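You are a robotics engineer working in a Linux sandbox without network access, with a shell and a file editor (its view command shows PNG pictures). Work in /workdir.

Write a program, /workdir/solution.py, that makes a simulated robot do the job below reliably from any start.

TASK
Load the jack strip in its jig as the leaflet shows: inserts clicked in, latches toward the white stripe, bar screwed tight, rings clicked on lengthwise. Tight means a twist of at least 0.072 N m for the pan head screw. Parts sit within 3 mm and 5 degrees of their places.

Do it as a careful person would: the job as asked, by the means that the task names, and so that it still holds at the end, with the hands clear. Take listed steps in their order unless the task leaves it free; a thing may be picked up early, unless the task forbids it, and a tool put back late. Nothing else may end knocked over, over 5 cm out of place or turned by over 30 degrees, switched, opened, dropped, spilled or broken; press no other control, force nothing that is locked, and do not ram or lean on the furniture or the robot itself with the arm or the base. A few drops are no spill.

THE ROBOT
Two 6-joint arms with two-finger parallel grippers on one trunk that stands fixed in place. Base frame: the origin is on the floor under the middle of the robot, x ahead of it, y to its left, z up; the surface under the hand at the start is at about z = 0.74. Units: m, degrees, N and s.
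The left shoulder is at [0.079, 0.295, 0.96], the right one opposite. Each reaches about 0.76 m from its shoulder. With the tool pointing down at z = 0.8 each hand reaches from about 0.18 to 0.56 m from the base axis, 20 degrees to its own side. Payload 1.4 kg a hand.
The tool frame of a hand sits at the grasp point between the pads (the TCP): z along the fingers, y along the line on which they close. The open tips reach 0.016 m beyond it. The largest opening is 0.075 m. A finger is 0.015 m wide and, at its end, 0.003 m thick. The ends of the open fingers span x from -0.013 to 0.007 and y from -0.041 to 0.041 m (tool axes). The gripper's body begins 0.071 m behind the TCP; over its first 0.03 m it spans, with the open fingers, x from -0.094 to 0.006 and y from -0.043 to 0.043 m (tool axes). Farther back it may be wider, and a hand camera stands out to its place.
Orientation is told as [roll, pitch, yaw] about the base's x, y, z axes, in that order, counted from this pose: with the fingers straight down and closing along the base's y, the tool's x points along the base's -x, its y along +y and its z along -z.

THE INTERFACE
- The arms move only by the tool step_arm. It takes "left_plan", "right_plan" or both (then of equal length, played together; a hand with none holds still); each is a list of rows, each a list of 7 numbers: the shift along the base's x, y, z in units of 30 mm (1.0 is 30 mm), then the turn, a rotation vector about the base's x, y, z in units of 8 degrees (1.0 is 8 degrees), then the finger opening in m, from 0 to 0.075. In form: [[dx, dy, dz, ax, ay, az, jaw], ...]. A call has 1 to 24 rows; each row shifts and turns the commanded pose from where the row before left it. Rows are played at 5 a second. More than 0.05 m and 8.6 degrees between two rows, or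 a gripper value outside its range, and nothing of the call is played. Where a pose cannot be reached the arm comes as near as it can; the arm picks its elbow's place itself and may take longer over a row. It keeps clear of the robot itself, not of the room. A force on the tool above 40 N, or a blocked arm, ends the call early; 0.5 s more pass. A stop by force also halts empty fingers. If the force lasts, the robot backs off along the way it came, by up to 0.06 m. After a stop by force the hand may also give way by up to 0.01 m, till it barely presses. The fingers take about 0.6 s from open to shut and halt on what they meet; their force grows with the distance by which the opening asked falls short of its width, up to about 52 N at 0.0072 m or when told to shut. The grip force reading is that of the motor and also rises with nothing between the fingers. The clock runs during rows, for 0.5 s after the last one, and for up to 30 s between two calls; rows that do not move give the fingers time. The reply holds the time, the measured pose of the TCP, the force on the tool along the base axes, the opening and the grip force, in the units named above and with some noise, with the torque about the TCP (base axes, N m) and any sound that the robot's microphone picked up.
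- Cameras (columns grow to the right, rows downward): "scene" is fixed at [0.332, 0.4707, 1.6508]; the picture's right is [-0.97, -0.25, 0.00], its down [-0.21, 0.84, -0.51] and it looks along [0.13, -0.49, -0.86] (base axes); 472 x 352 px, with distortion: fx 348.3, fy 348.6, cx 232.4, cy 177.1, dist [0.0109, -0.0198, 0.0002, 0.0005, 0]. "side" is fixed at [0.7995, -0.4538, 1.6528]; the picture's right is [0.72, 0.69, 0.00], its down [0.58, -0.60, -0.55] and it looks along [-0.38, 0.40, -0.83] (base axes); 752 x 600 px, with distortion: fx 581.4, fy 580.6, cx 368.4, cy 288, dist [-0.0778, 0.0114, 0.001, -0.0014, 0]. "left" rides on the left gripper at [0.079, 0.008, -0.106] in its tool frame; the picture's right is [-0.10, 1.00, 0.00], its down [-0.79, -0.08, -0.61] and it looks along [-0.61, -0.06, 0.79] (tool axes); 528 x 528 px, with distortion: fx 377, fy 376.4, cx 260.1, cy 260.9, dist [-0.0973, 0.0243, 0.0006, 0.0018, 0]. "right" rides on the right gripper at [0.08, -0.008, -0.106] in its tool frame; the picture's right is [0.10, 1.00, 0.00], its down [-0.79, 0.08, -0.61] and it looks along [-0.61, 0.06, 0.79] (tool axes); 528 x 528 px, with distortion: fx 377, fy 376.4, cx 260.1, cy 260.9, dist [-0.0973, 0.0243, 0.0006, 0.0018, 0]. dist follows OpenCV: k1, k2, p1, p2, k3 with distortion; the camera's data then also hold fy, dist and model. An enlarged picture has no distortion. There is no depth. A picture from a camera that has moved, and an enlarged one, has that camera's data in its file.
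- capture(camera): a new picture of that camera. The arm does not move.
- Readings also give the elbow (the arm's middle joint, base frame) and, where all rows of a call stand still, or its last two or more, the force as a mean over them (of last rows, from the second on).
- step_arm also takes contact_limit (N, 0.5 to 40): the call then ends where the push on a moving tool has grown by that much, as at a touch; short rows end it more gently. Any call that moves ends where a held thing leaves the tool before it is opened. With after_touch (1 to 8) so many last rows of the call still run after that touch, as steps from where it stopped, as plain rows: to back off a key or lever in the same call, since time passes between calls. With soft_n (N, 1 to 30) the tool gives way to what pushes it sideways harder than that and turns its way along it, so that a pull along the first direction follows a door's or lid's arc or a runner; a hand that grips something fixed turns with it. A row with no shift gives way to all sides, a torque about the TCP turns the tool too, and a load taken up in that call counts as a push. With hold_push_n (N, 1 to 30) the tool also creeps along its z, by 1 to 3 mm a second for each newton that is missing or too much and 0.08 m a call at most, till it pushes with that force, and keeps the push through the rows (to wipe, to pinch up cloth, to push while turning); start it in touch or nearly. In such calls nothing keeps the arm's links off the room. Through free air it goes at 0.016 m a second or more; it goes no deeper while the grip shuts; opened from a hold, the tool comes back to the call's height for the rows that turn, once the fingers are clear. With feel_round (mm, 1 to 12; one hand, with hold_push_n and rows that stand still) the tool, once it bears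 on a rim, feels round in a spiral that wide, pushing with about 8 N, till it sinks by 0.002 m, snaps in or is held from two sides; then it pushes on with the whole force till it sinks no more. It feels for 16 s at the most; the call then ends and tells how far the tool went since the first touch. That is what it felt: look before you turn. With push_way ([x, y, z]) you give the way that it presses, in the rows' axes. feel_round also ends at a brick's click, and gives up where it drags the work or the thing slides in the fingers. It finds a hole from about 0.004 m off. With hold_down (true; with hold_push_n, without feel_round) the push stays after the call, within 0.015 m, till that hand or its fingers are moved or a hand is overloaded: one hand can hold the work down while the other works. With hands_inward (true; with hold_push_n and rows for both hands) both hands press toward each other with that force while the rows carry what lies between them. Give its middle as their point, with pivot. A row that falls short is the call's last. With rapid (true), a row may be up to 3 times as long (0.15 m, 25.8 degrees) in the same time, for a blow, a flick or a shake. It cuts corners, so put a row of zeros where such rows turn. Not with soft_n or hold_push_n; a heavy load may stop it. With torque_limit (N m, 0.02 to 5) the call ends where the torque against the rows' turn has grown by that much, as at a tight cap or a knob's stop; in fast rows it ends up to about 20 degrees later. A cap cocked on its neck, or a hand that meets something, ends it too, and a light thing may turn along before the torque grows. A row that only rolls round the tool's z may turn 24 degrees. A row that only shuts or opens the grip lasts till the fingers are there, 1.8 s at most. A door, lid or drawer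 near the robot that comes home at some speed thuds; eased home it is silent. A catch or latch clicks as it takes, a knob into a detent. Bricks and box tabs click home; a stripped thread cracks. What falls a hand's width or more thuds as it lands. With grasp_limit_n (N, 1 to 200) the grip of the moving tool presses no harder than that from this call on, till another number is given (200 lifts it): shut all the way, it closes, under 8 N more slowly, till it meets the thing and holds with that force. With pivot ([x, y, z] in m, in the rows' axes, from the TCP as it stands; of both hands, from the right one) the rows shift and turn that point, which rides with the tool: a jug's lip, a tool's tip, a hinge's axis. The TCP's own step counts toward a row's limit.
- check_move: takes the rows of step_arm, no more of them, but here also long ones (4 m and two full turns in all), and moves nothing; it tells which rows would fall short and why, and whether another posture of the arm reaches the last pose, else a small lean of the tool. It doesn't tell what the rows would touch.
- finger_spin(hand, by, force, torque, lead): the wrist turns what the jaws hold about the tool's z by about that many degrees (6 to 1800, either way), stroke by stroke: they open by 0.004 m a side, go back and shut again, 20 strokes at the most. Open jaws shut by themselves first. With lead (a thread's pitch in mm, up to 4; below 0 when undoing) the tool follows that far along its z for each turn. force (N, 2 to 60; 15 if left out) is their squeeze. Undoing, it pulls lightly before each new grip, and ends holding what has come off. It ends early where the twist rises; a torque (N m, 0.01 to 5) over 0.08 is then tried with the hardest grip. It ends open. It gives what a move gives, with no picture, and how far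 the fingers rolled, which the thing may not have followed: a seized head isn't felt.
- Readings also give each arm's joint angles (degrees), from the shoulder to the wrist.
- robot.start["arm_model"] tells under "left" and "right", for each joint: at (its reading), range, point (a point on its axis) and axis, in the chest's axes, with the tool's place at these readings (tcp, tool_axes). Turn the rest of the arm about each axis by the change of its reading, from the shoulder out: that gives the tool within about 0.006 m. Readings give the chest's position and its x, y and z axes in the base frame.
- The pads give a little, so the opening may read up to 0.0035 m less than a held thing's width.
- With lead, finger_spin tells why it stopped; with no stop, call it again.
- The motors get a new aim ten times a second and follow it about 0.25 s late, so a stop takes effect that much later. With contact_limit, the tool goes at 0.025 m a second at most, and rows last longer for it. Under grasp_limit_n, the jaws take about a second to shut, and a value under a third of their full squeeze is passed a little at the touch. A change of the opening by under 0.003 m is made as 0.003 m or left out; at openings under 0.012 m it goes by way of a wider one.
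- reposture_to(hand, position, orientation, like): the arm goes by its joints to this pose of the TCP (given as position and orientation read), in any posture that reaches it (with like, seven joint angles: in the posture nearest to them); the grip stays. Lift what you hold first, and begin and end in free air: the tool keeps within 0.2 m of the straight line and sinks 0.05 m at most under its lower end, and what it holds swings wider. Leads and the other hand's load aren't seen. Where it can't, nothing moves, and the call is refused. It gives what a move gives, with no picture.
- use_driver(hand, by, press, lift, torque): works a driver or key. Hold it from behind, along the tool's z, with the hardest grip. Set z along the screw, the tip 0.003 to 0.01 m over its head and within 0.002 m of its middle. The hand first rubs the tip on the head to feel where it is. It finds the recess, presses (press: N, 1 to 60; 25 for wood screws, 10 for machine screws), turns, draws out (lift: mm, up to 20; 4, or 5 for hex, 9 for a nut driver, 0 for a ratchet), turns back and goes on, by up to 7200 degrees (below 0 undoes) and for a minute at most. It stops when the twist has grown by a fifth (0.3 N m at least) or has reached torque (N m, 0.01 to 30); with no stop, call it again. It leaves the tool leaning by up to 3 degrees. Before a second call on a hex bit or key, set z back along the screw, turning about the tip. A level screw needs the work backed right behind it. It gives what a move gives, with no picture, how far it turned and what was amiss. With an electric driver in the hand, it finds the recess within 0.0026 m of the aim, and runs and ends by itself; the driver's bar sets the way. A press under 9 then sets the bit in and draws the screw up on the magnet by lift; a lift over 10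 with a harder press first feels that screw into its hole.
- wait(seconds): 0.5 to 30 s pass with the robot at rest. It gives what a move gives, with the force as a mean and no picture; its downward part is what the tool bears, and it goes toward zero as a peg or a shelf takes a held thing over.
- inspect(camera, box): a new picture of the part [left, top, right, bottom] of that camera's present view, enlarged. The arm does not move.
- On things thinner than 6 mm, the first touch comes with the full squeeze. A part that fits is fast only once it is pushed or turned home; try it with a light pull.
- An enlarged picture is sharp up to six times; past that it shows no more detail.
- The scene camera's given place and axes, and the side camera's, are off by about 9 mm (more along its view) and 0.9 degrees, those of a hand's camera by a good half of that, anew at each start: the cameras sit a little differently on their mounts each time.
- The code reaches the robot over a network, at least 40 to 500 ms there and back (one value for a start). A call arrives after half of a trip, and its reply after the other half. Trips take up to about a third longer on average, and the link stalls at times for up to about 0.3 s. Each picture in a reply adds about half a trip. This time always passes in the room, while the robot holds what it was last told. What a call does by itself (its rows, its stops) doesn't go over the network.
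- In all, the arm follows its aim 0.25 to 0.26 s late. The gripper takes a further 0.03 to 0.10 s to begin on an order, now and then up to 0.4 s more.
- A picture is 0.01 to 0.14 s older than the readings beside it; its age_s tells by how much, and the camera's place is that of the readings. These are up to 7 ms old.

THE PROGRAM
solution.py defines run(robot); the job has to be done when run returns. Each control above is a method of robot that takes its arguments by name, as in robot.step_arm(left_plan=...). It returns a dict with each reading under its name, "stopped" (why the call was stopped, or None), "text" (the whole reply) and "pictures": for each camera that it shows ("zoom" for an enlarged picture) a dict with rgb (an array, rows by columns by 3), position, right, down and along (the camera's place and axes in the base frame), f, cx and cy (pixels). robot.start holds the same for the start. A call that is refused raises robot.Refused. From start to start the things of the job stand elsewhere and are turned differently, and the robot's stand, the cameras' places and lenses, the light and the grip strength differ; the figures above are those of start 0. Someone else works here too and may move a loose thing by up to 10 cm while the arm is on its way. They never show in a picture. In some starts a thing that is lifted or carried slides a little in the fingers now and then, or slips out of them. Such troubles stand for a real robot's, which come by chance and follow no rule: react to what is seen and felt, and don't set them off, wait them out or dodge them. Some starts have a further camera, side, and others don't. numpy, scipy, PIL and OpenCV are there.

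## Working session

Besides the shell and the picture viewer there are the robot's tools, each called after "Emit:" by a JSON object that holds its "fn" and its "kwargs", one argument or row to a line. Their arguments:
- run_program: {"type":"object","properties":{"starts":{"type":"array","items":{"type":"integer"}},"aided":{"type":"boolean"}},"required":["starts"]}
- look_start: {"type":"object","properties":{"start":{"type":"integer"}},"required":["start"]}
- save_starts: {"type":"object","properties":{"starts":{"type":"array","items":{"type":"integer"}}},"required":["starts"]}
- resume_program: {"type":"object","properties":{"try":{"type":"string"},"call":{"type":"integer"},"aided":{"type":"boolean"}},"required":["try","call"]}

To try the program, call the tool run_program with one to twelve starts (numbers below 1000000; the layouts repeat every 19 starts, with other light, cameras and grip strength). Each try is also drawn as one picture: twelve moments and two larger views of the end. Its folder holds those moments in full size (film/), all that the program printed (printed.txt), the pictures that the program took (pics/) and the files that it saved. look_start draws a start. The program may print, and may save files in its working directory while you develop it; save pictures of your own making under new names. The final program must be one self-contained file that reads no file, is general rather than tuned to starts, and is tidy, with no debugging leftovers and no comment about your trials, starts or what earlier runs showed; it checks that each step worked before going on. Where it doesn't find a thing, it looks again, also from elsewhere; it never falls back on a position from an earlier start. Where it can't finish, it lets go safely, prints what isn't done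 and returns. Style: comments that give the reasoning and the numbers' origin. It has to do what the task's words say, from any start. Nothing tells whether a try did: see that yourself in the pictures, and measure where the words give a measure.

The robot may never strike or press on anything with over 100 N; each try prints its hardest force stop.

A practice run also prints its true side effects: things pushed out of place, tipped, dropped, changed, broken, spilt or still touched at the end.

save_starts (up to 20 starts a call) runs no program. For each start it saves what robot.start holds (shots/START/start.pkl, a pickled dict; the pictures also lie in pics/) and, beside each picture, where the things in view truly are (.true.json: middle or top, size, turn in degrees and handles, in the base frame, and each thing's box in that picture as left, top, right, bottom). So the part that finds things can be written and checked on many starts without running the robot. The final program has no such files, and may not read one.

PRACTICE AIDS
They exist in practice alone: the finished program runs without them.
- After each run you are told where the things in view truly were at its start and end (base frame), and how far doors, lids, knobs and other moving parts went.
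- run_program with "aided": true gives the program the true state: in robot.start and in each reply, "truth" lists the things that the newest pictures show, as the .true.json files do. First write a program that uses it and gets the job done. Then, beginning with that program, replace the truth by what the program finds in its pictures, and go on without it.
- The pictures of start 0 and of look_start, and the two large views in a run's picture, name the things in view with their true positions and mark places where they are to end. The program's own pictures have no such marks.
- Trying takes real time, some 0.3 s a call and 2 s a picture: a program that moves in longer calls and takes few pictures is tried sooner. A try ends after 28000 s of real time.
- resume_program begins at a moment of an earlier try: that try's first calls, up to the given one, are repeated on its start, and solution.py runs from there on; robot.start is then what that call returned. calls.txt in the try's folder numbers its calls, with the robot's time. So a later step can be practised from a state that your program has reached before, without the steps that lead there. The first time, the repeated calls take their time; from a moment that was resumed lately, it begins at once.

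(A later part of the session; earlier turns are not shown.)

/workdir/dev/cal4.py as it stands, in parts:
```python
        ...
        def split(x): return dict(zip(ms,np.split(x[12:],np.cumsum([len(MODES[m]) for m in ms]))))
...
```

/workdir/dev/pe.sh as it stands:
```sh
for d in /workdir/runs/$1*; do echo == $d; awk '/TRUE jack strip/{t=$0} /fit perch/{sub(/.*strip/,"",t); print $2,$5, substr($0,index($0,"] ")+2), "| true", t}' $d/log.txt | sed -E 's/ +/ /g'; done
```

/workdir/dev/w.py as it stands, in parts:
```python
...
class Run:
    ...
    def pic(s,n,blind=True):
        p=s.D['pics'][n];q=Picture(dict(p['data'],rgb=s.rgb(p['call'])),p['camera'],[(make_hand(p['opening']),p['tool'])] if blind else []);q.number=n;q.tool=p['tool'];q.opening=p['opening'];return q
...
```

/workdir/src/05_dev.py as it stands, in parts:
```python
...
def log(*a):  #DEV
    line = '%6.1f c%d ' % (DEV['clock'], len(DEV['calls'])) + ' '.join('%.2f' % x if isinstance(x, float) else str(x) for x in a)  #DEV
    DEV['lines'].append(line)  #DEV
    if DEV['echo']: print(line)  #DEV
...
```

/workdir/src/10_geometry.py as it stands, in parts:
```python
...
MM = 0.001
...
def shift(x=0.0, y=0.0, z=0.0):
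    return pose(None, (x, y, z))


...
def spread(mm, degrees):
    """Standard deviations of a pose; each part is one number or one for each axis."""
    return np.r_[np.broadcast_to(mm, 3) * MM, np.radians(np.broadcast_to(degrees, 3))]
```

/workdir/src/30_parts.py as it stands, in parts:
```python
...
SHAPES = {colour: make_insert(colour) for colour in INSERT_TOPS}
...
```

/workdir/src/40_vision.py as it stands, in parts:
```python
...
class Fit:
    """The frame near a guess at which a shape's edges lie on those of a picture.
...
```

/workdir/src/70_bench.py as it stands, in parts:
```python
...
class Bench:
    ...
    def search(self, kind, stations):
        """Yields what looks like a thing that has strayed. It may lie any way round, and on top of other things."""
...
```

```bash
cd /workdir && for s in 96 2 7 15; do echo "=== $s"; grep -E "DO |LIE|ROLL|PASS|TROUBLE|TRUE cable|out of reach|leant|take |gripped" runs/040_start$s/log.txt | sed -E 's/(ROLL \[[^]]*\]).*/\1/' | cut -c1-200 | awk '/TRUE/{l=$0;next}{if(l)print l;l="";print}'; done
```

```text
=== 96
   3.4 c1   TRUE cable support bar [0.518, 0.201, 0.746] 3.00 0
 170.7 c82 DO F
 170.7 c82 LIE
 170.7 c82 take bar -1.92 left 16.00 [ 0. -5.  3.]
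 186.8 c90   TRUE cable support bar [0.518, 0.202, 0.746] 3.00 0
 186.8 c90 gripped [ 0.8   0.1   1.41 -0.02 -0.41  0.08]
 188.4 c91   TRUE cable support bar [0.517, 0.202, 0.765] 3.00 1
 188.4 c91 PASS [22.88 15.99] [23.9  16.82]
 212.1 c100   TRUE cable support bar [0.408, -0.012, 1.019] -1.00 89
 212.1 c100 gripped [ 0.03  0.1  -0.33  0.    0.08  0.07]
 236.8 c108   TRUE cable support bar [0.32, -0.02, 0.746] 89.00 180
 241.6 c112 DO R
 252.9 c121 ROLL [0.39 0.47 0.53 0.54]
 252.9 c121 take bar -1.68 left 10.80 [ -0.  -5. -91.]
 280.3 c132   TRUE cable support bar [0.323, -0.02, 0.746] 88.00 180
 280.3 c132 gripped [ 0.02 -0.09  0.97  0.18 -0.03 -0.09]
 280.3 c132 TROUBLE the grip missed it
 381.1 c193 ROLL [0.4  0.47 0.53 0.5 ]
 381.1 c193 DO S
 381.1 c193 LIE
 381.1 c193 DO R
 391.5 c201 ROLL [0.4  0.46 0.54 0.52]
 391.5 c201 take bar -1.61 left 16.00 [  0.  -5. -92.]
 419.4 c212   TRUE cable support bar [0.326, 0.042, 0.746] 88.00 180
 419.4 c212 gripped [ 0.18 -0.99  0.37 -0.   -0.09 -0.09]
 421.0 c213   TRUE cable support bar [0.326, 0.042, 0.766] 88.00 180
 421.0 c214 PASS [19.83 12.98] [22.2  19.66]
 444.6 c222   TRUE cable support bar [0.306, -0.006, 1.02] 177.00 90
 444.6 c222 gripped [-0.28 -0.1  -0.87 -0.04  0.11  0.26]
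 491.7 c242   TRUE cable support bar [0.249, 0.056, 0.798] -21.00 149
 491.7 c245 ROLL [0.21 0.19 0.2  0.16]
 491.7 c245 TROUBLE it is no longer where it was seen
 589.5 c298   TRUE cable support bar [0.286, 0.087, 0.746] -27.00 0
 665.5 c328   mv l 17 [-329.1  280.4  156. ] lag [13.6 -8.1  1.  -0.4 -1.8  2.7] F [ 7.4 -0.4  9.2] T [0.27, 1.75, -0.08] jaw 35.30 0.00  stopped in row 14 (left hand): the arm was blocked; the comman
=== 2
   3.5 c1   TRUE cable support bar [0.519, 0.194, 0.746] 16.00 0
 192.4 c84 DO F
 192.4 c84 LIE
 192.4 c84 take bar -1.86 left 16.00 [ 0. -5. 16.]
 203.5 c87   TRUE cable support bar [0.457, 0.187, 0.746] 16.00 0
 205.0 c89 TROUBLE it is no longer where it was seen
 238.9 c108 ROLL [0.54 0.39 0.36 0.41]
 238.9 c108 DO R
 250.5 c116 ROLL [0.54 0.41 0.36 0.41]
 250.5 c116 DO S
 250.5 c116 LIE
 250.5 c116 take bar -1.68 left 16.00 [ 0. -5. 16.]
 269.5 c125 gripped [ 0.65 -0.34  0.97 -0.1  -0.09  0.01]
 271.3 c126   TRUE cable support bar [0.456, 0.188, 0.766] 16.00 0
 271.3 c126 PASS [48.34 37.76] [52.14 41.11]
 291.7 c135   TRUE cable support bar [0.365, -0.009, 1.01] 1.00 45
 291.7 c135 gripped [-0.6   0.66  1.44  0.5   0.04  0.11]
 314.2 c144   TRUE cable support bar [0.358, 0.02, 0.748] 90.00 90
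 317.9 c147 DO R
 340.2 c158 ROLL [0.29 0.41 0.36 0.53]
 340.2 c158 take bar -1.17 left 10.80 [  0.  -5. -90.]
 359.8 c167   TRUE cable support bar [0.358, 0.019, 0.748] 90.00 90
 359.8 c167 gripped [-0.15 -0.01 -0.8  -0.05  0.07 -0.03]
 361.5 c168   TRUE cable support bar [0.357, 0.02, 0.77] 90.00 90
 361.5 c169 PASS [45.81 34.93] [43.79 34.03]
 377.5 c174   TRUE cable support bar [0.409, -0.006, 1.011] 179.00 46
 383.8 c178 gripped [ 0.61  1.06  1.24  0.92  0.45 -0.17]
 407.3 c187   TRUE cable support bar [0.357, -0.027, 0.746] -91.00 0
 423.7 c199 ROLL [0.52 0.4  0.34 0.37]
 423.7 c199 DO F
 423.7 c199 LIE
 423.7 c199 take bar -1.64 left 16.00 [  0.  -5. -90.]
 453.6 c210 gripped [-0.06  0.44  0.53 -0.08 -0.29  0.08]
 455.4 c211   TRUE cable support bar [0.357, -0.028, 0.764] -91.00 0
 455.4 c211 PASS [23.5  15.93] [22.84 15.39]
 466.7 c215   TRUE cable support bar [0.365, -0.013, 1.02] 0.00 90
 480.2 c220 gripped [-0.06 -0.06 -0.01 -0.04 -0.1  -0.01]
 504.7 c228   TRUE cable support bar [0.358, 0.02, 0.746] 90.00 180
 510.1 c232 DO R
 532.2 c243 ROLL [0.4  0.47 0.52 0.5 ]
 532.2 c243 take bar -1.62 right 16.00 [-0. -5. 90.]
 562.6 c254 gripped [-0.27  0.31  0.    0.12 -0.05 -0.07]
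 564.4 c256   TRUE cable support bar [0.358, 0.02, 0.768] 90.00 180
 564.4 c256 PASS [20.23 12.9 ] [22.6  15.32]
 589.0 c265   TRUE cable support bar [0.404, 0.014, 1.018] 4.00 90
 589.0 c265 gripped [-0.91  0.12 -0.27  0.01 -0.01 -0.28]
 614.2 c273   TRUE cable support bar [0.359, 0.022, 0.746] -90.00 0
 632.1 c286 ROLL [0.56 0.45 0.38 0.39]
 632.1 c286 DO S
 632.1 c286 LIE
 632.1 c286 take bar -1.70 left 16.00 [  0.  -5. -90.]
 651.2 c295 gripped [-0.16 -0.4  -0.18  0.07  0.13 -0.12]
 653.0 c296   TRUE cable support bar [0.359, 0.022, 0.766] -90.00 0
 653.0 c296 PASS [48.17 37.56] [52.03 41.02]
 674.1 c305   TRUE cable support bar [0.365, -0.008, 1.009] 0.00 44
 674.1 c305 gripped [-0.91  0.64  1.73  0.53  0.24  0.11]
 695.1 c313   TRUE cable support bar [0.359, 0.019, 0.748] 90.00 90
 700.3 c317 DO R
 722.2 c328 ROLL [0.26 0.41 0.36 0.53]
 722.2 c328 take bar -1.13 left 10.80 [  1.  -5. -90.]
 741.5 c337 gripped [-0.1   0.23  0.18  0.22 -0.04  0.05]
 743.3 c338   TRUE cable support bar [0.358, 0.019, 0.77] 90.00 90
 743.3 c339 PASS [44.74 33.74] [43.97 34.2 ]
 764.3 c347   TRUE cable support bar [0.409, -0.008, 1.01] 179.00 45
 764.3 c347 gripped [ 0.17  0.78  1.54  0.33  0.62 -0.52]
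 787.5 c356   TRUE cable support bar [0.358, -0.027, 0.746] -91.00 0
 803.5 c368 ROLL [0.52 0.4  0.34 0.37]
=== 7
   4.7 c1   TRUE cable support bar [0.518, 0.228, 0.746] -6.00 0
 177.4 c82 DO F
 177.4 c82 LIE
 177.4 c82 take bar -1.72 left 16.00 [ 0. -5. -6.]
 196.1 c87   TRUE cable support bar [0.452, 0.218, 0.746] -6.00 0
 196.1 c88 TROUBLE it is no longer where it was seen
 227.8 c108 ROLL [0.49 0.39 0.31 0.35]
 227.8 c108 DO R
 237.5 c116 ROLL [0.49 0.4  0.32 0.38]
 237.5 c116 DO S
 237.5 c116 LIE
 237.5 c116 take bar -1.55 left 16.00 [ 0. -5. -6.]
 254.1 c124 gripped [-0.33 -0.21 -0.11 -0.03  0.07  0.05]
 255.8 c125   TRUE cable support bar [0.451, 0.218, 0.767] -6.00 0
 255.8 c125 PASS [38.29 27.9 ] [52.85 41.88]
 274.2 c133   TRUE cable support bar [0.366, -0.007, 1.009] 0.00 45
 274.2 c133 gripped [0.51 0.92 0.93 0.41 0.09 0.09]
 294.4 c141   TRUE cable support bar [0.324, 0.017, 0.748] 90.00 90
 299.9 c145 DO R
 320.6 c156 ROLL [0.29 0.35 0.33 0.49]
 320.6 c156 take bar -1.25 left 10.80 [  0.  -5. -90.]
 337.5 c164 gripped [-0.43  1.07 -0.81  0.11 -0.3   0.1 ]
 339.1 c165   TRUE cable support bar [0.324, 0.018, 0.772] 90.00 90
 339.1 c166 PASS [35.21 24.43] [44.97 35.23]
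 360.7 c176   TRUE cable support bar [0.416, -0.008, 1.011] 179.00 45
 360.7 c176 gripped [ 0.64  0.58  1.1   0.23  0.4  -0.17]
 380.9 c184   TRUE cable support bar [0.323, -0.019, 0.746] -91.00 0
 397.1 c197 ROLL [0.57 0.46 0.39 0.42]
 397.1 c197 DO F
 397.1 c197 LIE
 397.1 c197 take bar -1.69 left 16.00 [  0.  -5. -91.]
 424.6 c208 gripped [ 0.17  1.16 -0.62  0.16 -0.    0.09]
 426.2 c209   TRUE cable support bar [0.322, -0.018, 0.767] -91.00 0
 426.2 c209 PASS [19.12 12.04] [22.32 18.95]
 447.8 c216   TRUE cable support bar [0.366, -0.011, 1.018] -1.00 90
 450.2 c218 gripped [ 0.38  0.13 -1.4  -0.11  0.31  0.1 ]
 474.4 c226   TRUE cable support bar [0.324, 0.019, 0.746] 89.00 180
 479.7 c230 DO R
 500.5 c241 ROLL [0.37 0.44 0.49 0.49]
 500.5 c241 take bar -1.56 left 16.00 [  0.  -5. -91.]
 517.4 c249 gripped [ 0.28  1.8  -1.52 -0.07 -0.07  0.14]
 519.0 c250   TRUE cable support bar [0.324, 0.019, 0.771] 89.00 180
 519.0 c251 PASS [17.91 10.85] [22.35 19.21]
 542.5 c259   TRUE cable support bar [0.366, -0.01, 1.019] 178.00 90
 542.5 c259 gripped [-0.02 -0.89 -1.04 -0.15  0.12  0.1 ]
 566.5 c267   TRUE cable support bar [0.324, 0.019, 0.746] -91.00 0
 592.4 c282 ROLL [0.52 0.41 0.35 0.31]
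 592.4 c282 DO S
 592.4 c282 LIE
 592.4 c282 take bar -1.64 left 16.00 [  0.  -5. -91.]
 608.4 c290   TRUE cable support bar [0.325, 0.019, 0.746] -91.00 0
 608.4 c290 gripped [ 0.16 -0.62  0.34  0.12  0.02  0.06]
 610.0 c291   TRUE cable support bar [0.324, 0.021, 0.766] -91.00 0
 610.0 c291 PASS [38.21 27.8 ] [52.89 41.92]
 618.9 c295   TRUE cable support bar [0.365, -0.009, 1.008] 0.00 45
 631.9 c302 gripped [ 0.7   0.35 -0.97  0.19  0.02 -0.12]
 652.1 c310   TRUE cable support bar [0.325, 0.019, 0.748] 90.00 90
 657.1 c314 DO R
 677.5 c325 ROLL [0.28 0.36 0.32 0.49]
 677.5 c325 take bar -1.24 left 10.80 [  0.  -5. -91.]
 694.0 c333   TRUE cable support bar [0.325, 0.019, 0.748] 89.00 90
 694.0 c333 gripped [ 0.38  0.84  0.17  0.08 -0.14 -0.03]
 695.7 c335   TRUE cable support bar [0.323, 0.02, 0.77] 89.00 90
 695.7 c335 PASS [35.94 25.25] [45.08 35.32]
 705.0 c339   TRUE cable support bar [0.414, -0.007, 1.009] 179.00 45
 716.3 c344 gripped [ 0.07  1.37  0.68  0.66  0.63 -0.43]
 738.8 c353   TRUE cable support bar [0.324, -0.021, 0.746] -91.00 0
 752.9 c365 ROLL [0.57 0.44 0.39 0.44]
=== 15
   3.6 c1   TRUE cable support bar [0.571, 0.192, 0.746] -18.00 0
 204.4 c80 DO F
 204.4 c80 LIE
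 204.4 c80 take bar -1.58 left 16.00 [  0. -10. -18.]
 230.0 c89   TRUE cable support bar [0.572, 0.193, 0.746] -18.00 0
 230.0 c89 gripped [ 0.87  0.45  0.11 -0.16  0.01  0.26]
 231.9 c90   TRUE cable support bar [0.57, 0.194, 0.765] -18.00 1
 231.9 c90 PASS [26.48 19.36] [20.93 13.92]
 253.9 c96   TRUE cable support bar [0.41, -0.012, 1.019] -1.00 89
 259.4 c99 gripped [-0.36 -0.97 -1.75  0.16  0.04  0.02]
 286.7 c107   TRUE cable support bar [0.327, -0.022, 0.746] 89.00 180
 292.8 c111 DO R
 306.7 c120 ROLL [0.39 0.45 0.56 0.53]
 306.7 c120 take bar -1.69 left 16.00 [  0.  -5. -91.]
 340.8 c132   TRUE cable support bar [0.326, -0.022, 0.746] 89.00 180
 340.8 c132 gripped [ 0.27 -0.03  0.02  0.04 -0.08 -0.01]
 342.8 c133   TRUE cable support bar [0.326, -0.022, 0.767] 89.00 180
 342.8 c134 PASS [20.08 13.01] [23.25 16.3 ]
 355.4 c137   TRUE cable support bar [0.364, -0.01, 1.019] 178.00 90
 369.8 c142 gripped [ 0.16  0.05  1.08  0.04 -0.18  0.02]
 374.1 c144 TROUBLE the grip missed it
 400.5 c152   TRUE cable support bar [0.328, 0.02, 0.746] 90.00 180
 542.8 c218 ROLL [0.38 0.45 0.52 0.49]
 542.8 c218 DO S
 542.8 c218 LIE
 542.8 c218 DO R
 556.7 c226 ROLL [0.38 0.47 0.53 0.53]
 556.7 c226 take bar -1.62 right 10.80 [ 0. -5. 90.]
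 589.4 c237 gripped [-0.81 -0.23  1.22  0.04  0.15 -0.2 ]
 589.4 c237 TROUBLE the grip missed it
 730.0 c301 ROLL [0.38 0.46 0.53 0.51]
 730.0 c301 DO F
 730.0 c301 LIE
 730.0 c301 DO R
 743.5 c309 ROLL [0.38 0.46 0.52 0.52]
 743.5 c309 take bar -1.59 left 16.00 [  0.  -5. -90.]
 764.1 c317   TRUE cable support bar [0.327, 0.02, 0.746] 90.00 180
 764.1 c317 gripped [-1.18 -0.38  0.61 -0.07 -0.13 -0.19]
 766.0 c319   TRUE cable support bar [0.327, 0.021, 0.767] 90.00 180
 766.0 c319 PASS [20.24 13.17] [23.25 16.18]
 778.1 c322   TRUE cable support bar [0.364, -0.011, 1.019] 178.00 90
 792.6 c327 gripped [-0.75 -0.75  0.01 -0.14 -0.05  0.02]
 797.3 c329 TROUBLE the grip missed it
 821.9 c336   TRUE cable support bar [0.329, 0.019, 0.746] 90.00 180
 964.9 c406 ROLL [0.38 0.45 0.53 0.5 ]
 964.9 c406 DO S
 964.9 c406 LIE
 964.9 c406 DO R
 978.8 c414 ROLL [0.38 0.47 0.53 0.52]
 978.8 c414 take bar -1.57 left 16.00 [  0.  -5. -90.]
 999.3 c422   TRUE cable support bar [0.328, 0.019, 0.746] 90.00 180
 999.3 c422 gripped [-0.4   0.81  0.59  0.09 -0.12  0.16]
1001.2 c423   TRUE cable support bar [0.328, 0.018, 0.766] 90.00 180
1001.2 c424 PASS [19.84 12.78] [23.22 16.07]
1024.8 c430   TRUE cable support bar [0.366, -0.01, 1.019] 178.00 90
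1027.9 c432 gripped [ 0.39 -0.17 -0.34  0.12  0.21  0.12]
1032.2 c434 TROUBLE the grip missed it
1056.6 c441   TRUE cable support bar [0.33, 0.02, 0.746] 90.00 180
1198.1 c508 ROLL [0.38 0.45 0.53 0.49]
```

```bash
cd /workdir && awk '$2 ~ /^c(13[3-9]|14[0-5])$/' runs/040_start15/log.txt | cut -c1-250; echo; awk '$2 ~ /^c(21[3-9]|22[0-9]|23[0-9]|24[0-2])$/' runs/040_start96/log.txt | grep -v "fit roll" | cut -c1-300
```

```text
 342.8 c133   TRUE cable support bar [0.326, -0.022, 0.767] 89.00 180
 342.8 c133   mv l 5 [-179.3  -46.4   13.7] lag [ 0.4  0.1 -3.   0.  -0.1 -0.1] F [ 1.6 -2.6 -2.9] T [-0.05, -0.03, -0.03] jaw 15.40 51.50   
 342.8 c134   fit held p52 bar [-179.3  -25.9    4.3    1.9  179.9   -2. ] 0.75 [-1.39  0.07  0.07  0.01 -0.78  0.07] [19.96  0.07  7.4 ]
 342.8 c134 PASS [20.08 13.01] [23.25 16.3 ]
 342.8 c134 travel left height 66.72
 349.6 c135   TRUE cable support bar [0.378, -0.097, 0.852] 160.00 131
 349.6 c135   mv l 42 [-109.9  -96.7  103. ] lag [   6.6  -94.3 -145.9   39.3  -33.    -8.3] F [ 5.8 -4.2 -2.4] T [0.06, 0.0, 0.0] jaw 15.40 50.60   
 354.1 c136   TRUE cable support bar [0.364, -0.011, 1.017] 178.00 91
 354.1 c136   mv l 42 [-119.8   -0.6  247.9] lag [ 0.2 -0.6 -2.1  0.3 -0.1  0.4] F [ 0.3 -1.1 -3.3] T [0.04, -0.08, 0.02] jaw 15.40 50.70   
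 355.4 c137   TRUE cable support bar [0.364, -0.01, 1.019] 178.00 90
 355.4 c137   mv l 1 [-119.4    0.   249.5] lag [ 0.6 -0.3 -1.5  0.1  0.1  0.3] F [-4.4  0.8  1.4] T [0.02, 0.01, 0.01] jaw 15.40 50.30   
 355.4 c137 travel right height 174.05
 361.1 c138   mv r 35 [-106.7 -118.2  231.3] lag [ 69.2 -40.  -17.3  -7.2  -1.  -17.2] F [ 1.5 -1.2  0.6] T [-0.01, 0.02, 0.0] jaw 27.80 0.10   
 364.3 c139   mv r 35 [-174.6  -77.9  249.9] lag [ 0.5 -0.7 -0.  -0.1  0.2 -0.2] F [-1.2 -1.3  1.3] T [-0.03, 0.04, -0.04] jaw 27.80 0.00   
 366.6 c140   mv r 7 [-168.4  -28.6  250.3] lag [-0.4 -0.2  0.3 -0.1  0.   0.2] F [-4.3 -2.9  1.7] T [-0.03, 0.06, 0.03] jaw 27.80 0.10   
 367.8 c141   mv r 1 [-166.8  -28.   250.6] lag [ 0.2  0.1  0.8  0.  -0.   0.1] F [ 1.3 -0.3  0.7] T [0.01, 0.04, 0.01] jaw 27.80 0.00   
 367.8 c141 at grip [-0.34  0.05  0.67  0.06 -0.08  0.02]
 369.8 c142   mv r 4 [-166.3  -28.   251. ] lag [ 0.7  0.1  1.2 -0.  -0.1  0.1] F [-2.9 -1.7  1.8] T [-0.01, 0.01, -0.01] jaw 0.00 39.10   
 369.8 c142 gripped [ 0.16  0.05  1.08  0.04 -0.18  0.02]
 371.7 c143   mv r 4 [-166.5  -28.1  250.4] lag [ 0.5  0.   0.6 -0.  -0.1  0.1] F [ 0.  -0.4  2.4] T [0.02, 0.02, 0.01] jaw 28.20 0.10   
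 374.1 c144   mv r 7 [-173.7  -76.2  249.3] lag [ 2.   1.1 -0.5  0.1 -0.1 -0. ] F [ 3.6  0.9 -2.3] T [0.0, 0.0, -0.05] jaw 28.20 0.00   
 374.1 c144 TROUBLE the grip missed it
 374.1 c144 travel right height 174.05
 379.9 c145   mv r 35 [-193.  -419.8  145.2] lag [ 87.2  27.1 -27.5   3.1 -16.4  -5.9] F [ 0.7  0.5 -2.7] T [-0.02, -0.07, -0.03] jaw 28.20 0.00   

 421.0 c213   TRUE cable support bar [0.326, 0.042, 0.766] 88.00 180
 421.0 c213   mv l 5 [-181.8  -39.3   13.6] lag [ 0.5 -0.1 -2.9 -0.  -0.2  0. ] F [ 3.2 -2.9 -3. ] T [-0.08, -0.02, 0.03] jaw 15.00 51.70   
 421.0 c214   fit held p99 bar [-179.9  -14.1    4.1    2.5  179.7   -4.3] 0.65 [ 3.51 -0.4  -0.68 -0.05 -2.47 -0.61] [25.84 -0.4   6.91]
 421.0 c214 PASS [19.83 12.98] [22.2  19.66]
 421.0 c214 travel left height 66.47
 426.9 c215   TRUE cable support bar [0.328, -0.077, 0.828] 159.00 131
 426.9 c215   mv l 42 [-112.5  -95.2  103.1] lag [  -3.9  -85.9 -149.    40.3  -34.5  -10.4] F [ 5.4 -3.8 -2.4] T [0.02, -0.05, -0.02] jaw 15.00 51.00   
 431.1 c216   TRUE cable support bar [0.307, -0.006, 1.017] 177.00 91
 431.1 c216   mv l 42 [-118.7   -0.   247.2] lag [ 1.1  0.  -2.9  0.3 -0.4  0.1] F [ 3.2 -0.9 -1.8] T [0.03, -0.07, 0.02] jaw 15.00 50.90   
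 431.9 c217   TRUE cable support bar [0.307, -0.006, 1.018] 177.00 91
 431.9 c217   mv l 1 [-119.3    0.3  248.8] lag [ 1.2  0.4 -3.1  0.3 -0.8  0.2] F [ 4.2 -0.9 -3.8] T [0.02, -0.15, 0.01] jaw 15.00 51.40   
 431.9 c217 travel right height 175.19
 437.4 c218   TRUE cable support bar [0.306, -0.006, 1.018] 177.00 91
 437.4 c218   mv r 35 [-106.4 -119.1  229.8] lag [ 70.3 -43.  -20.4  -7.7  -1.3 -17.3] F [-1.  -0.5  2.8] T [-0.07, 0.1, -0.06] jaw 28.00 0.10   
 440.1 c219   mv r 35 [-174.1  -76.5  250.1] lag [ 1.1  0.  -0.3 -0.3 -0.2 -0.3] F [ 2.7  0.2 -1.9] T [0.05, -0.05, 0.01] jaw 28.00 0.10   
 442.2 c220   mv r 7 [-169.4  -29.   251.6] lag [-0.9 -0.8  1.   0.  -0.   0.3] F [-3.  -1.7  1.4] T [0.0, -0.04, 0.04] jaw 28.00 0.00   
 443.0 c221   mv r 1 [-166.8  -27.5  251.6] lag [-0.3 -0.2  1.6  0.1 -0.1  0.2] F [-2.7 -1.9  1.7] T [0.01, 0.02, 0.02] jaw 28.00 0.00   
 443.0 c221 at grip [-0.35 -0.29  1.19  0.13 -0.03  0.15]
 444.6 c222   TRUE cable support bar [0.306, -0.006, 1.02] 177.00 90
 444.6 c222   mv r 4 [-166.7  -27.3  249.5] lag [-0.2  0.  -0.5 -0.1  0.   0.3] F [-2.4 -1.5  0.3] T [0.02, -0.03, 0.03] jaw 15.00 51.00   
 444.6 c222 gripped [-0.28 -0.1  -0.87 -0.04  0.11  0.26]
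 445.8 c223   TRUE cable support bar [0.239, 0.056, 0.806] -20.00 144
 445.8 c223   mv l 4 [-119.     0.4  250.2] lag [ 1.6  0.4 -1.6  0.1 -0.   0. ] F [-1.9  0.5  0.4] T [-0.01, 0.02, 0.02] jaw 28.30 0.10  stopped in row 1 (right hand): the held thing left the tool; the commanded pose is now the measured one ['heard: thud', 'stopped in row 1 (right hand): the held th
 447.8 c224   mv l 7 [-121.4   49.6  250.4] lag [-0.2 -0.7  0.1  0.1 -0.1  0.3] F [ 1.3 -0.9 -1.4] T [-0.01, -0.02, 0.07] jaw 28.30 0.00   
 447.8 c224 travel left height 178.99
 453.3 c225   TRUE cable support bar [0.24, 0.056, 0.806] -20.00 145
 453.3 c225   mv l 34 [-229.1  436.2  159.4] lag [ 78.2 -13.6 -23.2  -1.7 -13.4   5.6] F [ 0.8 -0.1 -1. ] T [0.01, -0.09, 0.05] jaw 28.30 0.10   
 455.9 c226   mv l 34 [-307.1  450.5  178.9] lag [ 1.6  0.1 -0.1 -0.  -0.1  0.1] F [ 0.1 -0.4 -1.9] T [-0.04, -0.05, 0.02] jaw 28.30 0.00   
 455.9 c226 travel right height 36.44
 461.3 c227   TRUE cable support bar [0.241, 0.056, 0.805] -20.00 145
 461.3 c227   mv r 41 [-131.3   24.8   43.5] lag [ 14.1  25.1  38.5  19.5   4.3 -25.8] F [-4.2 -4.1  1.4] T [0.08, 0.02, 0.0] jaw 0.00 39.30   
 465.3 c228   mv r 41 [-145.1   -0.1    8. ] lag [-0.3 -0.8  1.5 -0.2 -0.  -0.3] F [-2.4 -1.6  2. ] T [0.02, 0.04, -0.01] jaw 0.00 39.40   
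 466.3 c229   mv r 2 [-145.5    1.4   -3.3] lag [-0.8  0.2  0.8 -0.3 -0.  -0.3] F [ 0.2 -0.4  2.2] T [0.01, 0.05, -0.02] jaw 0.00 39.30   
 467.5 c230   mv r 3 [-144.9    1.1  -11.2] lag [-0.6  0.2  1.2 -0.4  0.1 -0.4] F [1.6 0.8 5.7] T [0.02, -0.01, -0.1] jaw 0.00 39.30   
 468.9 c231   TRUE cable support bar [0.242, 0.056, 0.805] -20.00 145
 468.9 c231   mv r 3 [-148.6    0.2  -10.9] lag [-4.2 -0.7  1.4 -0.6  1.1 -0.4] F [-1.4  0.2  7.1] T [-0.01, 0.02, -0.05] jaw 12.90 0.10   
 469.7 c232   mv r 1 [-144.6    2.3  -10. ] lag [-2.9  1.  -0.4 -0.4  0.5 -0.3] F [-0.6  0.3  0.4] T [0.01, 0.07, -0.03] jaw 12.90 0.00   
 470.9 c233   mv r 3 [-143.4    1.2    9.8] lag [-1.6  0.5 -3.3 -0.2  0.1 -0. ] F [ 3.3  3.1 -1.9] T [0.06, 0.03, -0.03] jaw 12.90 0.10   
 471.7 c234   mv r 0 [-143.8    1.3    9.3] lag [-0.4  0.1 -0.5  0.1  0.1  0. ] F [-0.2 -0.6 -0.6] T [0.03, -0.01, 0.01] jaw 12.90 0.00 reset  
 471.7 c234 travel right height 19.84
 477.2 c235   TRUE cable support bar [0.243, 0.056, 0.805] -20.00 145
 477.2 c235   mv r 34 [-188.6 -405.7  150.7] lag [ 91.2  47.2 -24.7  -0.   -2.2  27.5] F [-2.5  0.2 -1.6] T [0.06, -0.02, 0.04] jaw 12.90 0.00   
 479.7 c236   TRUE cable support bar [0.248, 0.056, 0.799] -21.00 149
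 479.7 c236   mv r 34 [-279.2 -450.1  173.8] lag [-0.3 -0.6 -1.4  0.1 -0.2  0.2] F [ 2.1 -1.4  1.5] T [-0.02, -0.01, 0.0] jaw 12.90 0.10   
 479.7 c236 travel left height 109.98
 485.2 c237   TRUE cable support bar [0.249, 0.056, 0.799] -21.00 149
 485.2 c237   mv l 29 [-157.4   27.5  112.8] lag [ 1.4  4.3  2.9 -0.3  0.1 -0.1] F [-6.5  5.3 -0.5] T [-0.01, -0.01, -0.03] jaw 28.30 0.10   
 486.8 c238   mv l 29 [-158.7   23.1  111.2] lag [ 0.2  0.   1.2 -0.2  0.   0. ] F [-3.8  4.1  0. ] T [0.0, -0.01, 0.01] jaw 28.30 0.00   
 486.8 c241 travel left height 109.98
 491.7 c242   TRUE cable support bar [0.249, 0.056, 0.798] -21.00 149
 491.7 c242   mv l 12 [-174.7   -6.8  127.9] lag [-1.   0.5 -1.2  0.2  0.4 -0.5] F [ 2.5 -3.7  0.2] T [-0.01, 0.02, -0.04] jaw 28.30 0.10   
```

```bash
cd /workdir && for s in 96 2 7 15; do echo "=== $s"; python3 - <<EOF
import re
L=open('runs/040_start$s/log.txt').read().split('\n')
state=0
for i,l in enumerate(L):
    if 'PASS' in l: state=1;p=l[:14];n=0
    if state==1 and 'gripped' in l: state=2; print(p,'before',[x for x in L[:i] if 'TRUE cable' in x][-1][36:], [x[:50] for x in L[:i] if ' mv ' in x][-1][14:])
    if state==2 and 'TRUE cable' in l and ' mv ' in L[i+1]:
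        t=[float(x) for x in re.search(r'\[(.*?)\]',l).group(1).split(',')];m=[float(x) for x in re.search(r'\[(.*?)\]',L[i+1]).group(1).split()]
        if m[2]<10 and t[2]>0.75: print('    bar centre below tool: %.1f'%(m[2]-(t[2]-0.768)*1e3), t, m, l.split()[-1]);state=0
EOF
done; grep -E "TRUE cable|travel|fit bar|fit spot" runs/040_start96/log.txt | awk '{c=substr($2,2)+0} c>130 && c<213' | grep -vE "travel" | cut -c1-200
```

```text
=== 96
 188.4 c91 PAS before  [0.408, -0.012, 1.019] -1.00 89 mv r 4 [-78.4 -29.6 249.7] lag [ 0.1
    bar centre below tool: 20.8 [0.32, -0.019, 0.755] [-184.4, 0.3, 7.8] 175
 421.0 c214 PA before  [0.306, -0.006, 1.02] 177.00 90 mv r 4 [-166.7  -27.3  249.5] lag [-
    bar centre below tool: -47.9 [0.242, 0.056, 0.805] [-148.6, 0.2, -10.9] 145
=== 2
 271.3 c126 PA before  [0.365, -0.009, 1.01] 1.00 45 mv r 4 [-167.   -20.1  250.2] lag [-
    bar centre below tool: 16.5 [0.357, 0.018, 0.761] [-148.8, -5.1, 9.5] 89
 361.5 c169 PA before  [0.409, -0.006, 1.011] 179.00 46 mv r 4 [-77.8 -17.1 252.6] lag [-1.3
    bar centre below tool: 16.7 [0.358, -0.026, 0.76] [-147.1, -4.3, 8.7] 2
 455.4 c211 PA before  [0.365, -0.013, 1.02] 0.00 90 mv r 4 [-166.5  -28.9  250. ] lag [ 
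    bar centre below tool: 19.5 [0.358, 0.019, 0.757] [-147.7, -6.2, 8.5] 179
 564.4 c256 PA before  [0.404, 0.014, 1.018] 4.00 90 mv l 4 [-79.3  28.8 249.4] lag [-0.9
    bar centre below tool: 17.7 [0.359, 0.02, 0.756] [-147.8, -4.1, 5.7] 5
 653.0 c296 PA before  [0.365, -0.008, 1.009] 0.00 44 mv r 4 [-167.3  -19.3  251.3] lag [-
    bar centre below tool: 18.8 [0.359, 0.019, 0.751] [-147.1, -4.7, 1.8] 89
 743.3 c339 PA before  [0.409, -0.008, 1.01] 179.00 45 mv r 4 [-78.3 -18.2 251.8] lag [-0.3
    bar centre below tool: 16.7 [0.358, -0.028, 0.76] [-147.2, -4.9, 8.7] 1
=== 7
 255.8 c125 PA before  [0.366, -0.007, 1.009] 0.00 45 mv r 4 [-165.9  -19.   250.5] lag [-
    bar centre below tool: 16.8 [0.323, 0.015, 0.751] [-182.3, -8.7, -0.2] 89
 339.1 c166 PA before  [0.416, -0.008, 1.011] 179.00 45 mv r 4 [-77.8 -19.  251. ] lag [-0.2
    bar centre below tool: 14.2 [0.323, -0.017, 0.761] [-181.9, -5.1, 7.2] 1
 426.2 c209 PA before  [0.366, -0.011, 1.018] -1.00 90 mv r 4 [-166.1  -27.6  248.6] lag [ 
    bar centre below tool: 17.6 [0.324, 0.019, 0.757] [-182.3, -7.1, 6.6] 179
 519.0 c251 PA before  [0.366, -0.01, 1.019] 178.00 90 mv r 4 [-166.5  -27.3  249. ] lag [-
    bar centre below tool: 18.8 [0.325, 0.02, 0.757] [-180.7, -7.1, 7.8] 2
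 610.0 c291 PA before  [0.365, -0.009, 1.008] 0.00 45 mv r 4 [-165.7  -19.9  248.3] lag [-
    bar centre below tool: 14.9 [0.324, 0.019, 0.763] [-181.2, -6.0, 9.9] 89
 695.7 c335 PA before  [0.414, -0.007, 1.009] 179.00 45 mv r 4 [-78.4 -18.8 250. ] lag [-0.8
    bar centre below tool: 16.4 [0.323, -0.022, 0.759] [-182.5, -7.0, 7.4] 1
=== 15
 231.9 c90 PAS before [0.41, -0.012, 1.019] -1.00 89 v r 4 [-78.8 -29.2 248.2] lag [-0.6 
    bar centre below tool: 21.5 [0.327, -0.022, 0.754] [-177.0, -4.4, 7.5] 178
 342.8 c134 PA before  [0.364, -0.01, 1.019] 178.00 90 mv r 4 [-166.3  -28.   251. ] lag [ 
    bar centre below tool: 12.7 [0.329, 0.019, 0.763] [-176.4, -5.0, 7.7] 179
 766.0 c319 PA before  [0.364, -0.011, 1.019] 178.00 90 mv r 4 [-167.2  -29.4  250. ] lag [-
    bar centre below tool: 14.1 [0.329, 0.019, 0.761] [-176.9, -4.8, 7.1] 179
1001.2 c424 PA before  [0.366, -0.01, 1.019] 178.00 90 mv r 4 [-166.   -29.3  249.5] lag [ 
    bar centre below tool: 14.2 [0.329, 0.019, 0.762] [-176.7, -3.6, 8.2] 179
 280.3 c132   TRUE cable support bar [0.323, -0.02, 0.746] 88.00 180
 407.9 c206   fit bar p97 bar [-184.8  -23.1  -17.5    3.   179.9   -0. ] 0.67 [-2.56 -3.87  0.43 -0.21  0.11 -0.22]
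 415.3 c209   fit spot p98 bar [-181.5  -18.5  -17.7    3.5  179.9   -0.3] 0.50 [ 3.28  4.56 -0.28 -0.17 -0.02 -0.28]
 419.4 c212   TRUE cable support bar [0.326, 0.042, 0.746] 88.00 180
```

```bash
cd /workdir; cat dev/w.py; grep -n "def best_fit" -A22 src/40_vision.py; grep -n "def slide" -A24 src/40_vision.py; grep -n "^class Fit" -A50 src/40_vision.py; ls runs | sed 's/_.*//' | uniq -c | tail -12; du -sh runs
```

```text
import os;os.environ["OMP_NUM_THREADS"]="1";os.environ["OPENBLAS_NUM_THREADS"]="1"
import sys,glob
for f in sorted(glob.glob('/workdir/src/*.py')): exec(compile(open(f).read(),f,'exec'))
def start(s): return pickle.load(open(f'/workdir/shots/{s}/start.pkl','rb'))
def grid(ims,cols=2,out='/workdir/pics/m.png'):
    ims=list(ims)
    while len(ims)%cols: ims.append(np.zeros_like(ims[0]))
    cv2.imwrite(out,np.vstack([np.hstack(ims[i:i+cols]) for i in range(0,len(ims),cols)]))
def overlay(pic,things,k=1,others=(),spacing=3,text='',gamma=.8):
    im=cv2.resize((255*(pic.rgb[:,:,::-1]/255)**gamma).astype(np.uint8),None,fx=k,fy=k,interpolation=cv2.INTER_CUBIC if k>1 else cv2.INTER_AREA)
    for i,(s,T) in enumerate(things):
        o=Outline(pic,s,T,[t for j,t in enumerate(things) if j!=i]+list(others),spacing=spacing/k)
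        for p,b in zip(o.pixels,o.border):
            q=np.round((p+.5)*k-.5).astype(int); im[q[1],q[0]]=(255,0,255) if b else (255,255,0)
    im=np.ascontiguousarray(im[::-1,::-1]);cv2.putText(im,text,(3,14),0,.5,(0,255,255),1);return im
class Run:
    def __init__(s,name):
        s.dir=glob.glob(f'/workdir/runs/{name}')[0];s.D=pickle.load(open(s.dir+'/dev.pkl','rb'));s.fits=s.D['fits']
        s.files=sorted(glob.glob(s.dir+'/pics/*_zoom.png'),key=lambda f:int(os.path.basename(f).split('_')[0]))
        s.zooms=[i+1 for i,c in enumerate(s.D['calls']) if c[0]=='inspect']
    def rgb(s,call): return cv2.imread(s.files[s.zooms.index(call)])[:,:,::-1].copy()
    def pic(s,n,blind=True):
        p=s.D['pics'][n];q=Picture(dict(p['data'],rgb=s.rgb(p['call'])),p['camera'],[(make_hand(p['opening']),p['tool'])] if blind else []);q.number=n;q.tool=p['tool'];q.opening=p['opening'];return q
    def draw(s,f,k=.7): return overlay(s.pic(f['pic'],f['kind']!='fingers'),[(SHAPES[f['kind']],f['frame'])],k,[(SHAPES[a],b) for a,b in f['others']],text='%s p%d %s %.2f'%(f['tag'],f['pic'],f['kind'],f['score']))
185:def best_fit(picture, shape, guesses, reach, loose, others=(), tries=3):
186-    """The best fit near any of several rough guesses, each up to reach pixels off."""
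187-    slid = sorted((slide(picture, shape, guess, reach, others) for guess in guesses), key=lambda pair: -pair[1])
188-    fits = [Fit(picture, shape, slide(picture, shape, guess, 16, others)[0], loose, others, (16, 8, 4))
189-            for guess, _ in slid[:tries]]
190-    return max(fits, key=lambda fit: fit.score)
191-
192-
193-def common_fit(pictures, shape, guesses, reach, others):
194-    """The mean score and the frame of the best fit to several pictures at once, for a thing that stands out too
195-    little in any one of them. The guesses may be reach (x, y, z) millimetres off."""
196-    moves, slid, fits = np.array(list(itertools.product(*(range(-mm, mm + 1) for mm in reach)))) * MM, [], []
197-    for guess in guesses:
198-        middle, scores = carry(guess, shape.middle), np.ones(len(moves))
199-        for picture in pictures:
200-            outline = Outline(picture, shape, guess, spacing=8.0)
201-            if outline.border.any():
202-                pixels = picture.pixels(middle + moves) - picture.pixels(middle)
203-                scores *= outline.matches(picture, pixels, picture.span(middle, MM / 2))
204-        slid.append((scores.max(), shift(*moves[scores.argmax()]) @ guess))
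205-    for _, frame in sorted(slid, key=lambda pair: -pair[0])[:16]:
206-        scores = []
207-        for mm, picture in itertools.product((1, 0.6, 0.3), pictures):
170:def slide(picture, shape, guess, reach, others=()):
171-    """The guess moved across the line of sight, by up to reach pixels, to where it matches best."""
172-    outline = Outline(picture, shape, guess, others, spacing=8.0)
173-    if outline.border.sum() < 8:
174-        return guess, 0.0
175-    stride = max(1.5, reach / 16)
176-    steps = np.arange(-(reach // stride), reach // stride + 1) * stride
177-    moves = np.array(list(itertools.product(steps, steps)))
178-    scores = outline.matches(picture, moves, stride)
179-    middle = outline.pixels[outline.border].mean(0)
180-    old, new = picture.rays([middle, middle + moves[scores.argmax()]])
181-    distance = np.linalg.norm(carry(guess, outline.points[outline.border].mean(0)) - picture.eye)
182-    return shift(*(new - old) * distance) @ guess, scores.max()
183-
184-
185-def best_fit(picture, shape, guesses, reach, loose, others=(), tries=3):
186-    """The best fit near any of several rough guesses, each up to reach pixels off."""
187-    slid = sorted((slide(picture, shape, guess, reach, others) for guess in guesses), key=lambda pair: -pair[1])
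188-    fits = [Fit(picture, shape, slide(picture, shape, guess, 16, others)[0], loose, others, (16, 8, 4))
189-            for guess, _ in slid[:tries]]
190-    return max(fits, key=lambda fit: fit.score)
191-
192-
193-def common_fit(pictures, shape, guesses, reach, others):
194-    """The mean score and the frame of the best fit to several pictures at once, for a thing that stands out too
128:class Fit:
129-    """The frame near a guess at which a shape's edges lie on those of a picture.
130-
131-    loose holds the guess's standard deviations along and about the world's axes, or is their
132-    covariance. score is the mean evidence on the colour borders, weight the inverse covariance
133-    that the picture alone gives.
134-    """
135-
136-    def __init__(self, picture, shape, guess, loose, others=(), reaches=(10, 4), start=None):
137-        self.frame = guess if start is None else start
138-        self.score, self.weight = 0.0, np.zeros((6, 6))
139-        for reach in reaches:
140-            self.outline = Outline(picture, shape, self.frame, others)
141-            if self.outline.border.sum() < 8:
142-                self.score = 0.0
143-                return
144-            self._settle(picture, guess, np.linalg.inv(loose if loose.ndim == 2 else np.diag(loose ** 2)), reach)
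145-
146-    def _settle(self, picture, guess, prior, reach):
147-        outline = self.outline
148-        offsets, evidence = outline.profiles(picture, reach)
149-        # Each point is drawn to the edges near it; "near" narrows from round to round.
150-        for width in np.geomspace(reach / 2, 0.7, 12):
151-            now = ((picture.pixels(carry(self.frame, outline.points)) - outline.pixels) * outline.across).sum(1)
152-            nearness = np.exp(-0.5 * ((offsets - now[:, None]) / width) ** 2)
153-            pull = evidence ** 2 * nearness
154-            total = pull.sum(1) + 1e-9
155-            miss = pull @ offsets / total - now
156-            trust = total / (total + 0.3)
157-            seen = carry(inverse(picture.camera) @ self.frame, outline.points)
158-            slope = np.c_[outline.across, -(outline.across * seen[:, :2]).sum(1) / seen[:, 2]]
159-            slope = slope * (picture.f / seen[:, 2:]) @ picture.camera[:3, :3].T
160-            jacobian = np.c_[slope, np.cross(outline.points @ self.frame[:3, :3].T, slope)]
161-            # Neighbouring points err together, so each counts as if it were good to 3 widths only.
162-            weighted = jacobian.T * trust / (3 * width) ** 2
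163-            self.weight = weighted @ jacobian
164-            step = np.linalg.solve(self.weight + prior, weighted @ miss + prior @ gap(guess, self.frame))
165-            self.frame = stepped(self.frame, step)
166-        support = (evidence * np.exp(-0.5 * ((offsets - now[:, None]) / 1.2) ** 2)).max(1)
167-        self.score = support[outline.border].mean()
168-
169-
170-def slide(picture, shape, guess, reach, others=()):
171-    """The guess moved across the line of sight, by up to reach pixels, to where it matches best."""
172-    outline = Outline(picture, shape, guess, others, spacing=8.0)
173-    if outline.border.sum() < 8:
174-        return guess, 0.0
175-    stride = max(1.5, reach / 16)
176-    steps = np.arange(-(reach // stride), reach // stride + 1) * stride
177-    moves = np.array(list(itertools.product(steps, steps)))
178-    scores = outline.matches(picture, moves, stride)
      3 029
     12 030
      6 031
     12 032
      8 033
     12 034
     12 035
      1 036
      6 037
      4 038
      4 039
      4 040
6.8G	runs
```

```bash
cd /workdir/dev && nproc && cat > b1.py <<'EOF'
from w import *
from multiprocessing import Pool
def one(name):
    try: R=Run(name)
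    except Exception as e: return []
    out=[]
    for f in R.fits:
        if f['tag']=='spot' and f['kind']=='bar' and np.linalg.norm(f['frame'][:2,3])>0.03:
            try: p=R.pic(f['pic'])
            except Exception as e: continue
            others=[(SHAPES[a],b) for a,b in f['others']]
            t=time.time()
            sc=[Fit(p,SHAPES['bar'],f['frame']@shift(y=a*MM),spread((3,3,1),(1,1,1)),others,(12,6,3)).score for a in range(-100,101,10)]
            out.append('%s p%d %.2f %s  gain %.2f t%.1f'%(name,f['pic'],f['score'],' '.join('%2d'%(s*100) for s in sc),max(sc[:8]+sc[13:])-f['score'],time.time()-t))
    return out
names=[os.path.basename(d) for d in sorted(glob.glob('/workdir/runs/040_*')+glob.glob('/workdir/runs/034_*'))]
with Pool(4) as P:
    for o in P.imap(one,names):
        for l in o: print(l)
EOF
python3 b1.py
```

```text
2
034_start83 p309 0.70 67 61 60 64 65 64 64 59 58 58 69 60 54 54 52 48 46 45 43 40 42  gain -0.02 t1.3
034_start84 p271 0.72 67 59 60 62 67 66 67 67 62 59 71 60 56 55 55 52 49 48 46 43 45  gain -0.04 t1.1
034_start85 p256 0.69 43 40 44 45 46 48 52 54 53 59 68 58 56 60 64 65 65 63 59 60 65  gain -0.03 t1.3
034_start86 p236 0.74 42 36 40 41 41 44 48 52 51 58 73 53 50 53 61 62 62 59 52 57 66  gain -0.07 t1.0
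034_start87 p335 0.68 65 58 57 59 65 64 64 64 58 56 68 57 52 52 52 50 45 46 43 40 42  gain -0.02 t1.1
034_start88 p281 0.73 44 43 47 50 50 51 56 57 58 61 72 61 61 68 68 66 67 64 61 60 68  gain -0.04 t1.3
034_start89 p356 0.63 40 37 41 43 42 45 47 45 47 53 66 51 51 59 59 59 59 52 51 53 61  gain -0.01 t1.2
034_start90 p400 0.65 58 49 46 51 56 55 54 55 44 46 64 51 44 45 43 38 36 37 36 31 37  gain -0.06 t1.0
034_start91 p278 0.73 69 63 61 64 69 68 68 69 60 62 74 62 58 57 56 53 51 49 48 45 49  gain -0.04 t1.2
034_start92 p245 0.76 46 42 45 49 49 53 55 57 57 64 75 63 64 60 70 70 70 69 65 66 72  gain -0.03 t1.1
034_start93 p251 0.72 62 51 51 54 59 60 60 60 47 52 72 56 51 49 45 43 40 40 39 35 40  gain -0.09 t1.2
034_start94 p271 0.71 71 64 65 67 68 68 68 59 61 61 71 61 56 56 52 49 47 47 45 43 44  gain 0.00 t1.3
040_start15 p43 0.73 63 54 55 56 58 59 50 52 54 56 73 57 50 46 47 47 51 55 50 47 54  gain -0.10 t1.0
040_start15 p51 0.78 64 55 57 57 61 63 60 59 59 58 77 60 63 61 60 59 59 58 55 52 69  gain -0.09 t1.0
040_start15 p95 0.46 43 43 44 43 43 44 45 45 45 43 46 44 46 44 44 45 43 41 41 41 41  gain -0.00 t1.1
040_start15 p141 0.78 66 56 56 59 61 62 62 60 59 59 78 60 63 62 60 60 60 59 56 53 69  gain -0.09 t0.8
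040_start15 p189 0.78 67 57 56 60 60 61 62 60 59 58 78 59 63 62 61 61 61 60 57 53 69  gain -0.09 t0.8
040_start2 p48 0.15 14 11 11 10 12 12 12 12 11 13 15 11 12 11 13 15 17 13 13 13 15  gain 0.02 t1.1
040_start2 p66 0.76 68 56 59 61 56 65 63 65 66 61 76 62 59 58 59 60 57 57 52 50 59  gain -0.07 t1.2
040_start2 p74 0.83 80 80 79 79 79 79 79 80 80 81 83 82 82 81 81 75 81 81 81 80 80  gain -0.02 t1.3
040_start2 p83 0.79 64 55 48 53 52 58 64 62 63 65 79 63 63 70 69 70 63 59 54 51 68  gain -0.08 t0.9
040_start2 p91 0.71 65 54 56 58 60 52 51 52 53 55 71 54 52 50 49 48 53 54 49 49 58  gain -0.05 t0.6
040_start2 p100 0.79 63 54 48 53 53 58 63 62 62 64 79 63 70 70 68 71 63 67 54 50 68  gain -0.07 t0.5
040_start2 p108 0.83 79 80 80 80 79 79 79 79 80 81 82 82 82 81 81 81 80 80 80 80 79  gain -0.01 t0.6
040_start7 p46 0.23 25 27 29 29 29 27 27 27 27 25 22 21 23 22 22 22 21 21 20 13 11  gain 0.06 t1.1
040_start7 p64 0.71 52 46 49 52 47 56 54 55 54 57 71 64 64 62 61 63 63 59 56 54 66  gain -0.05 t1.2
040_start7 p72 0.81 79 78 77 76 76 77 77 77 78 80 80 80 80 79 79 79 79 78 78 77 77  gain -0.01 t1.3
040_start7 p81 0.75 55 43 46 51 53 57 55 54 52 52 74 55 60 60 56 58 58 54 49 49 63  gain -0.11 t0.7
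040_start7 p89 0.78 60 49 50 55 57 62 58 55 53 55 76 61 63 61 58 60 60 58 52 51 68  gain -0.10 t0.6
040_start7 p98 0.74 58 45 46 52 51 58 56 55 54 53 74 56 61 59 56 59 60 55 49 47 62  gain -0.11 t0.5
040_start7 p106 0.82 79 78 78 77 77 77 78 78 79 79 81 81 81 80 80 80 80 79 79 79 79  gain -0.01 t0.6
040_start96 p46 0.76 67 60 61 63 60 61 62 59 62 66 76 65 63 61 60 67 67 64 61 61 68  gain -0.07 t1.1
040_start96 p54 0.65 70 69 68 67 67 68 68 68 67 64 64 65 66 67 66 65 65 65 65 65 66  gain 0.05 t1.2
040_start96 p98 0.50 41 43 43 45 48 57 52 46 44 48 50 51 52 53 55 75 63 53 50 48 63  gain 0.26 t1.0
```

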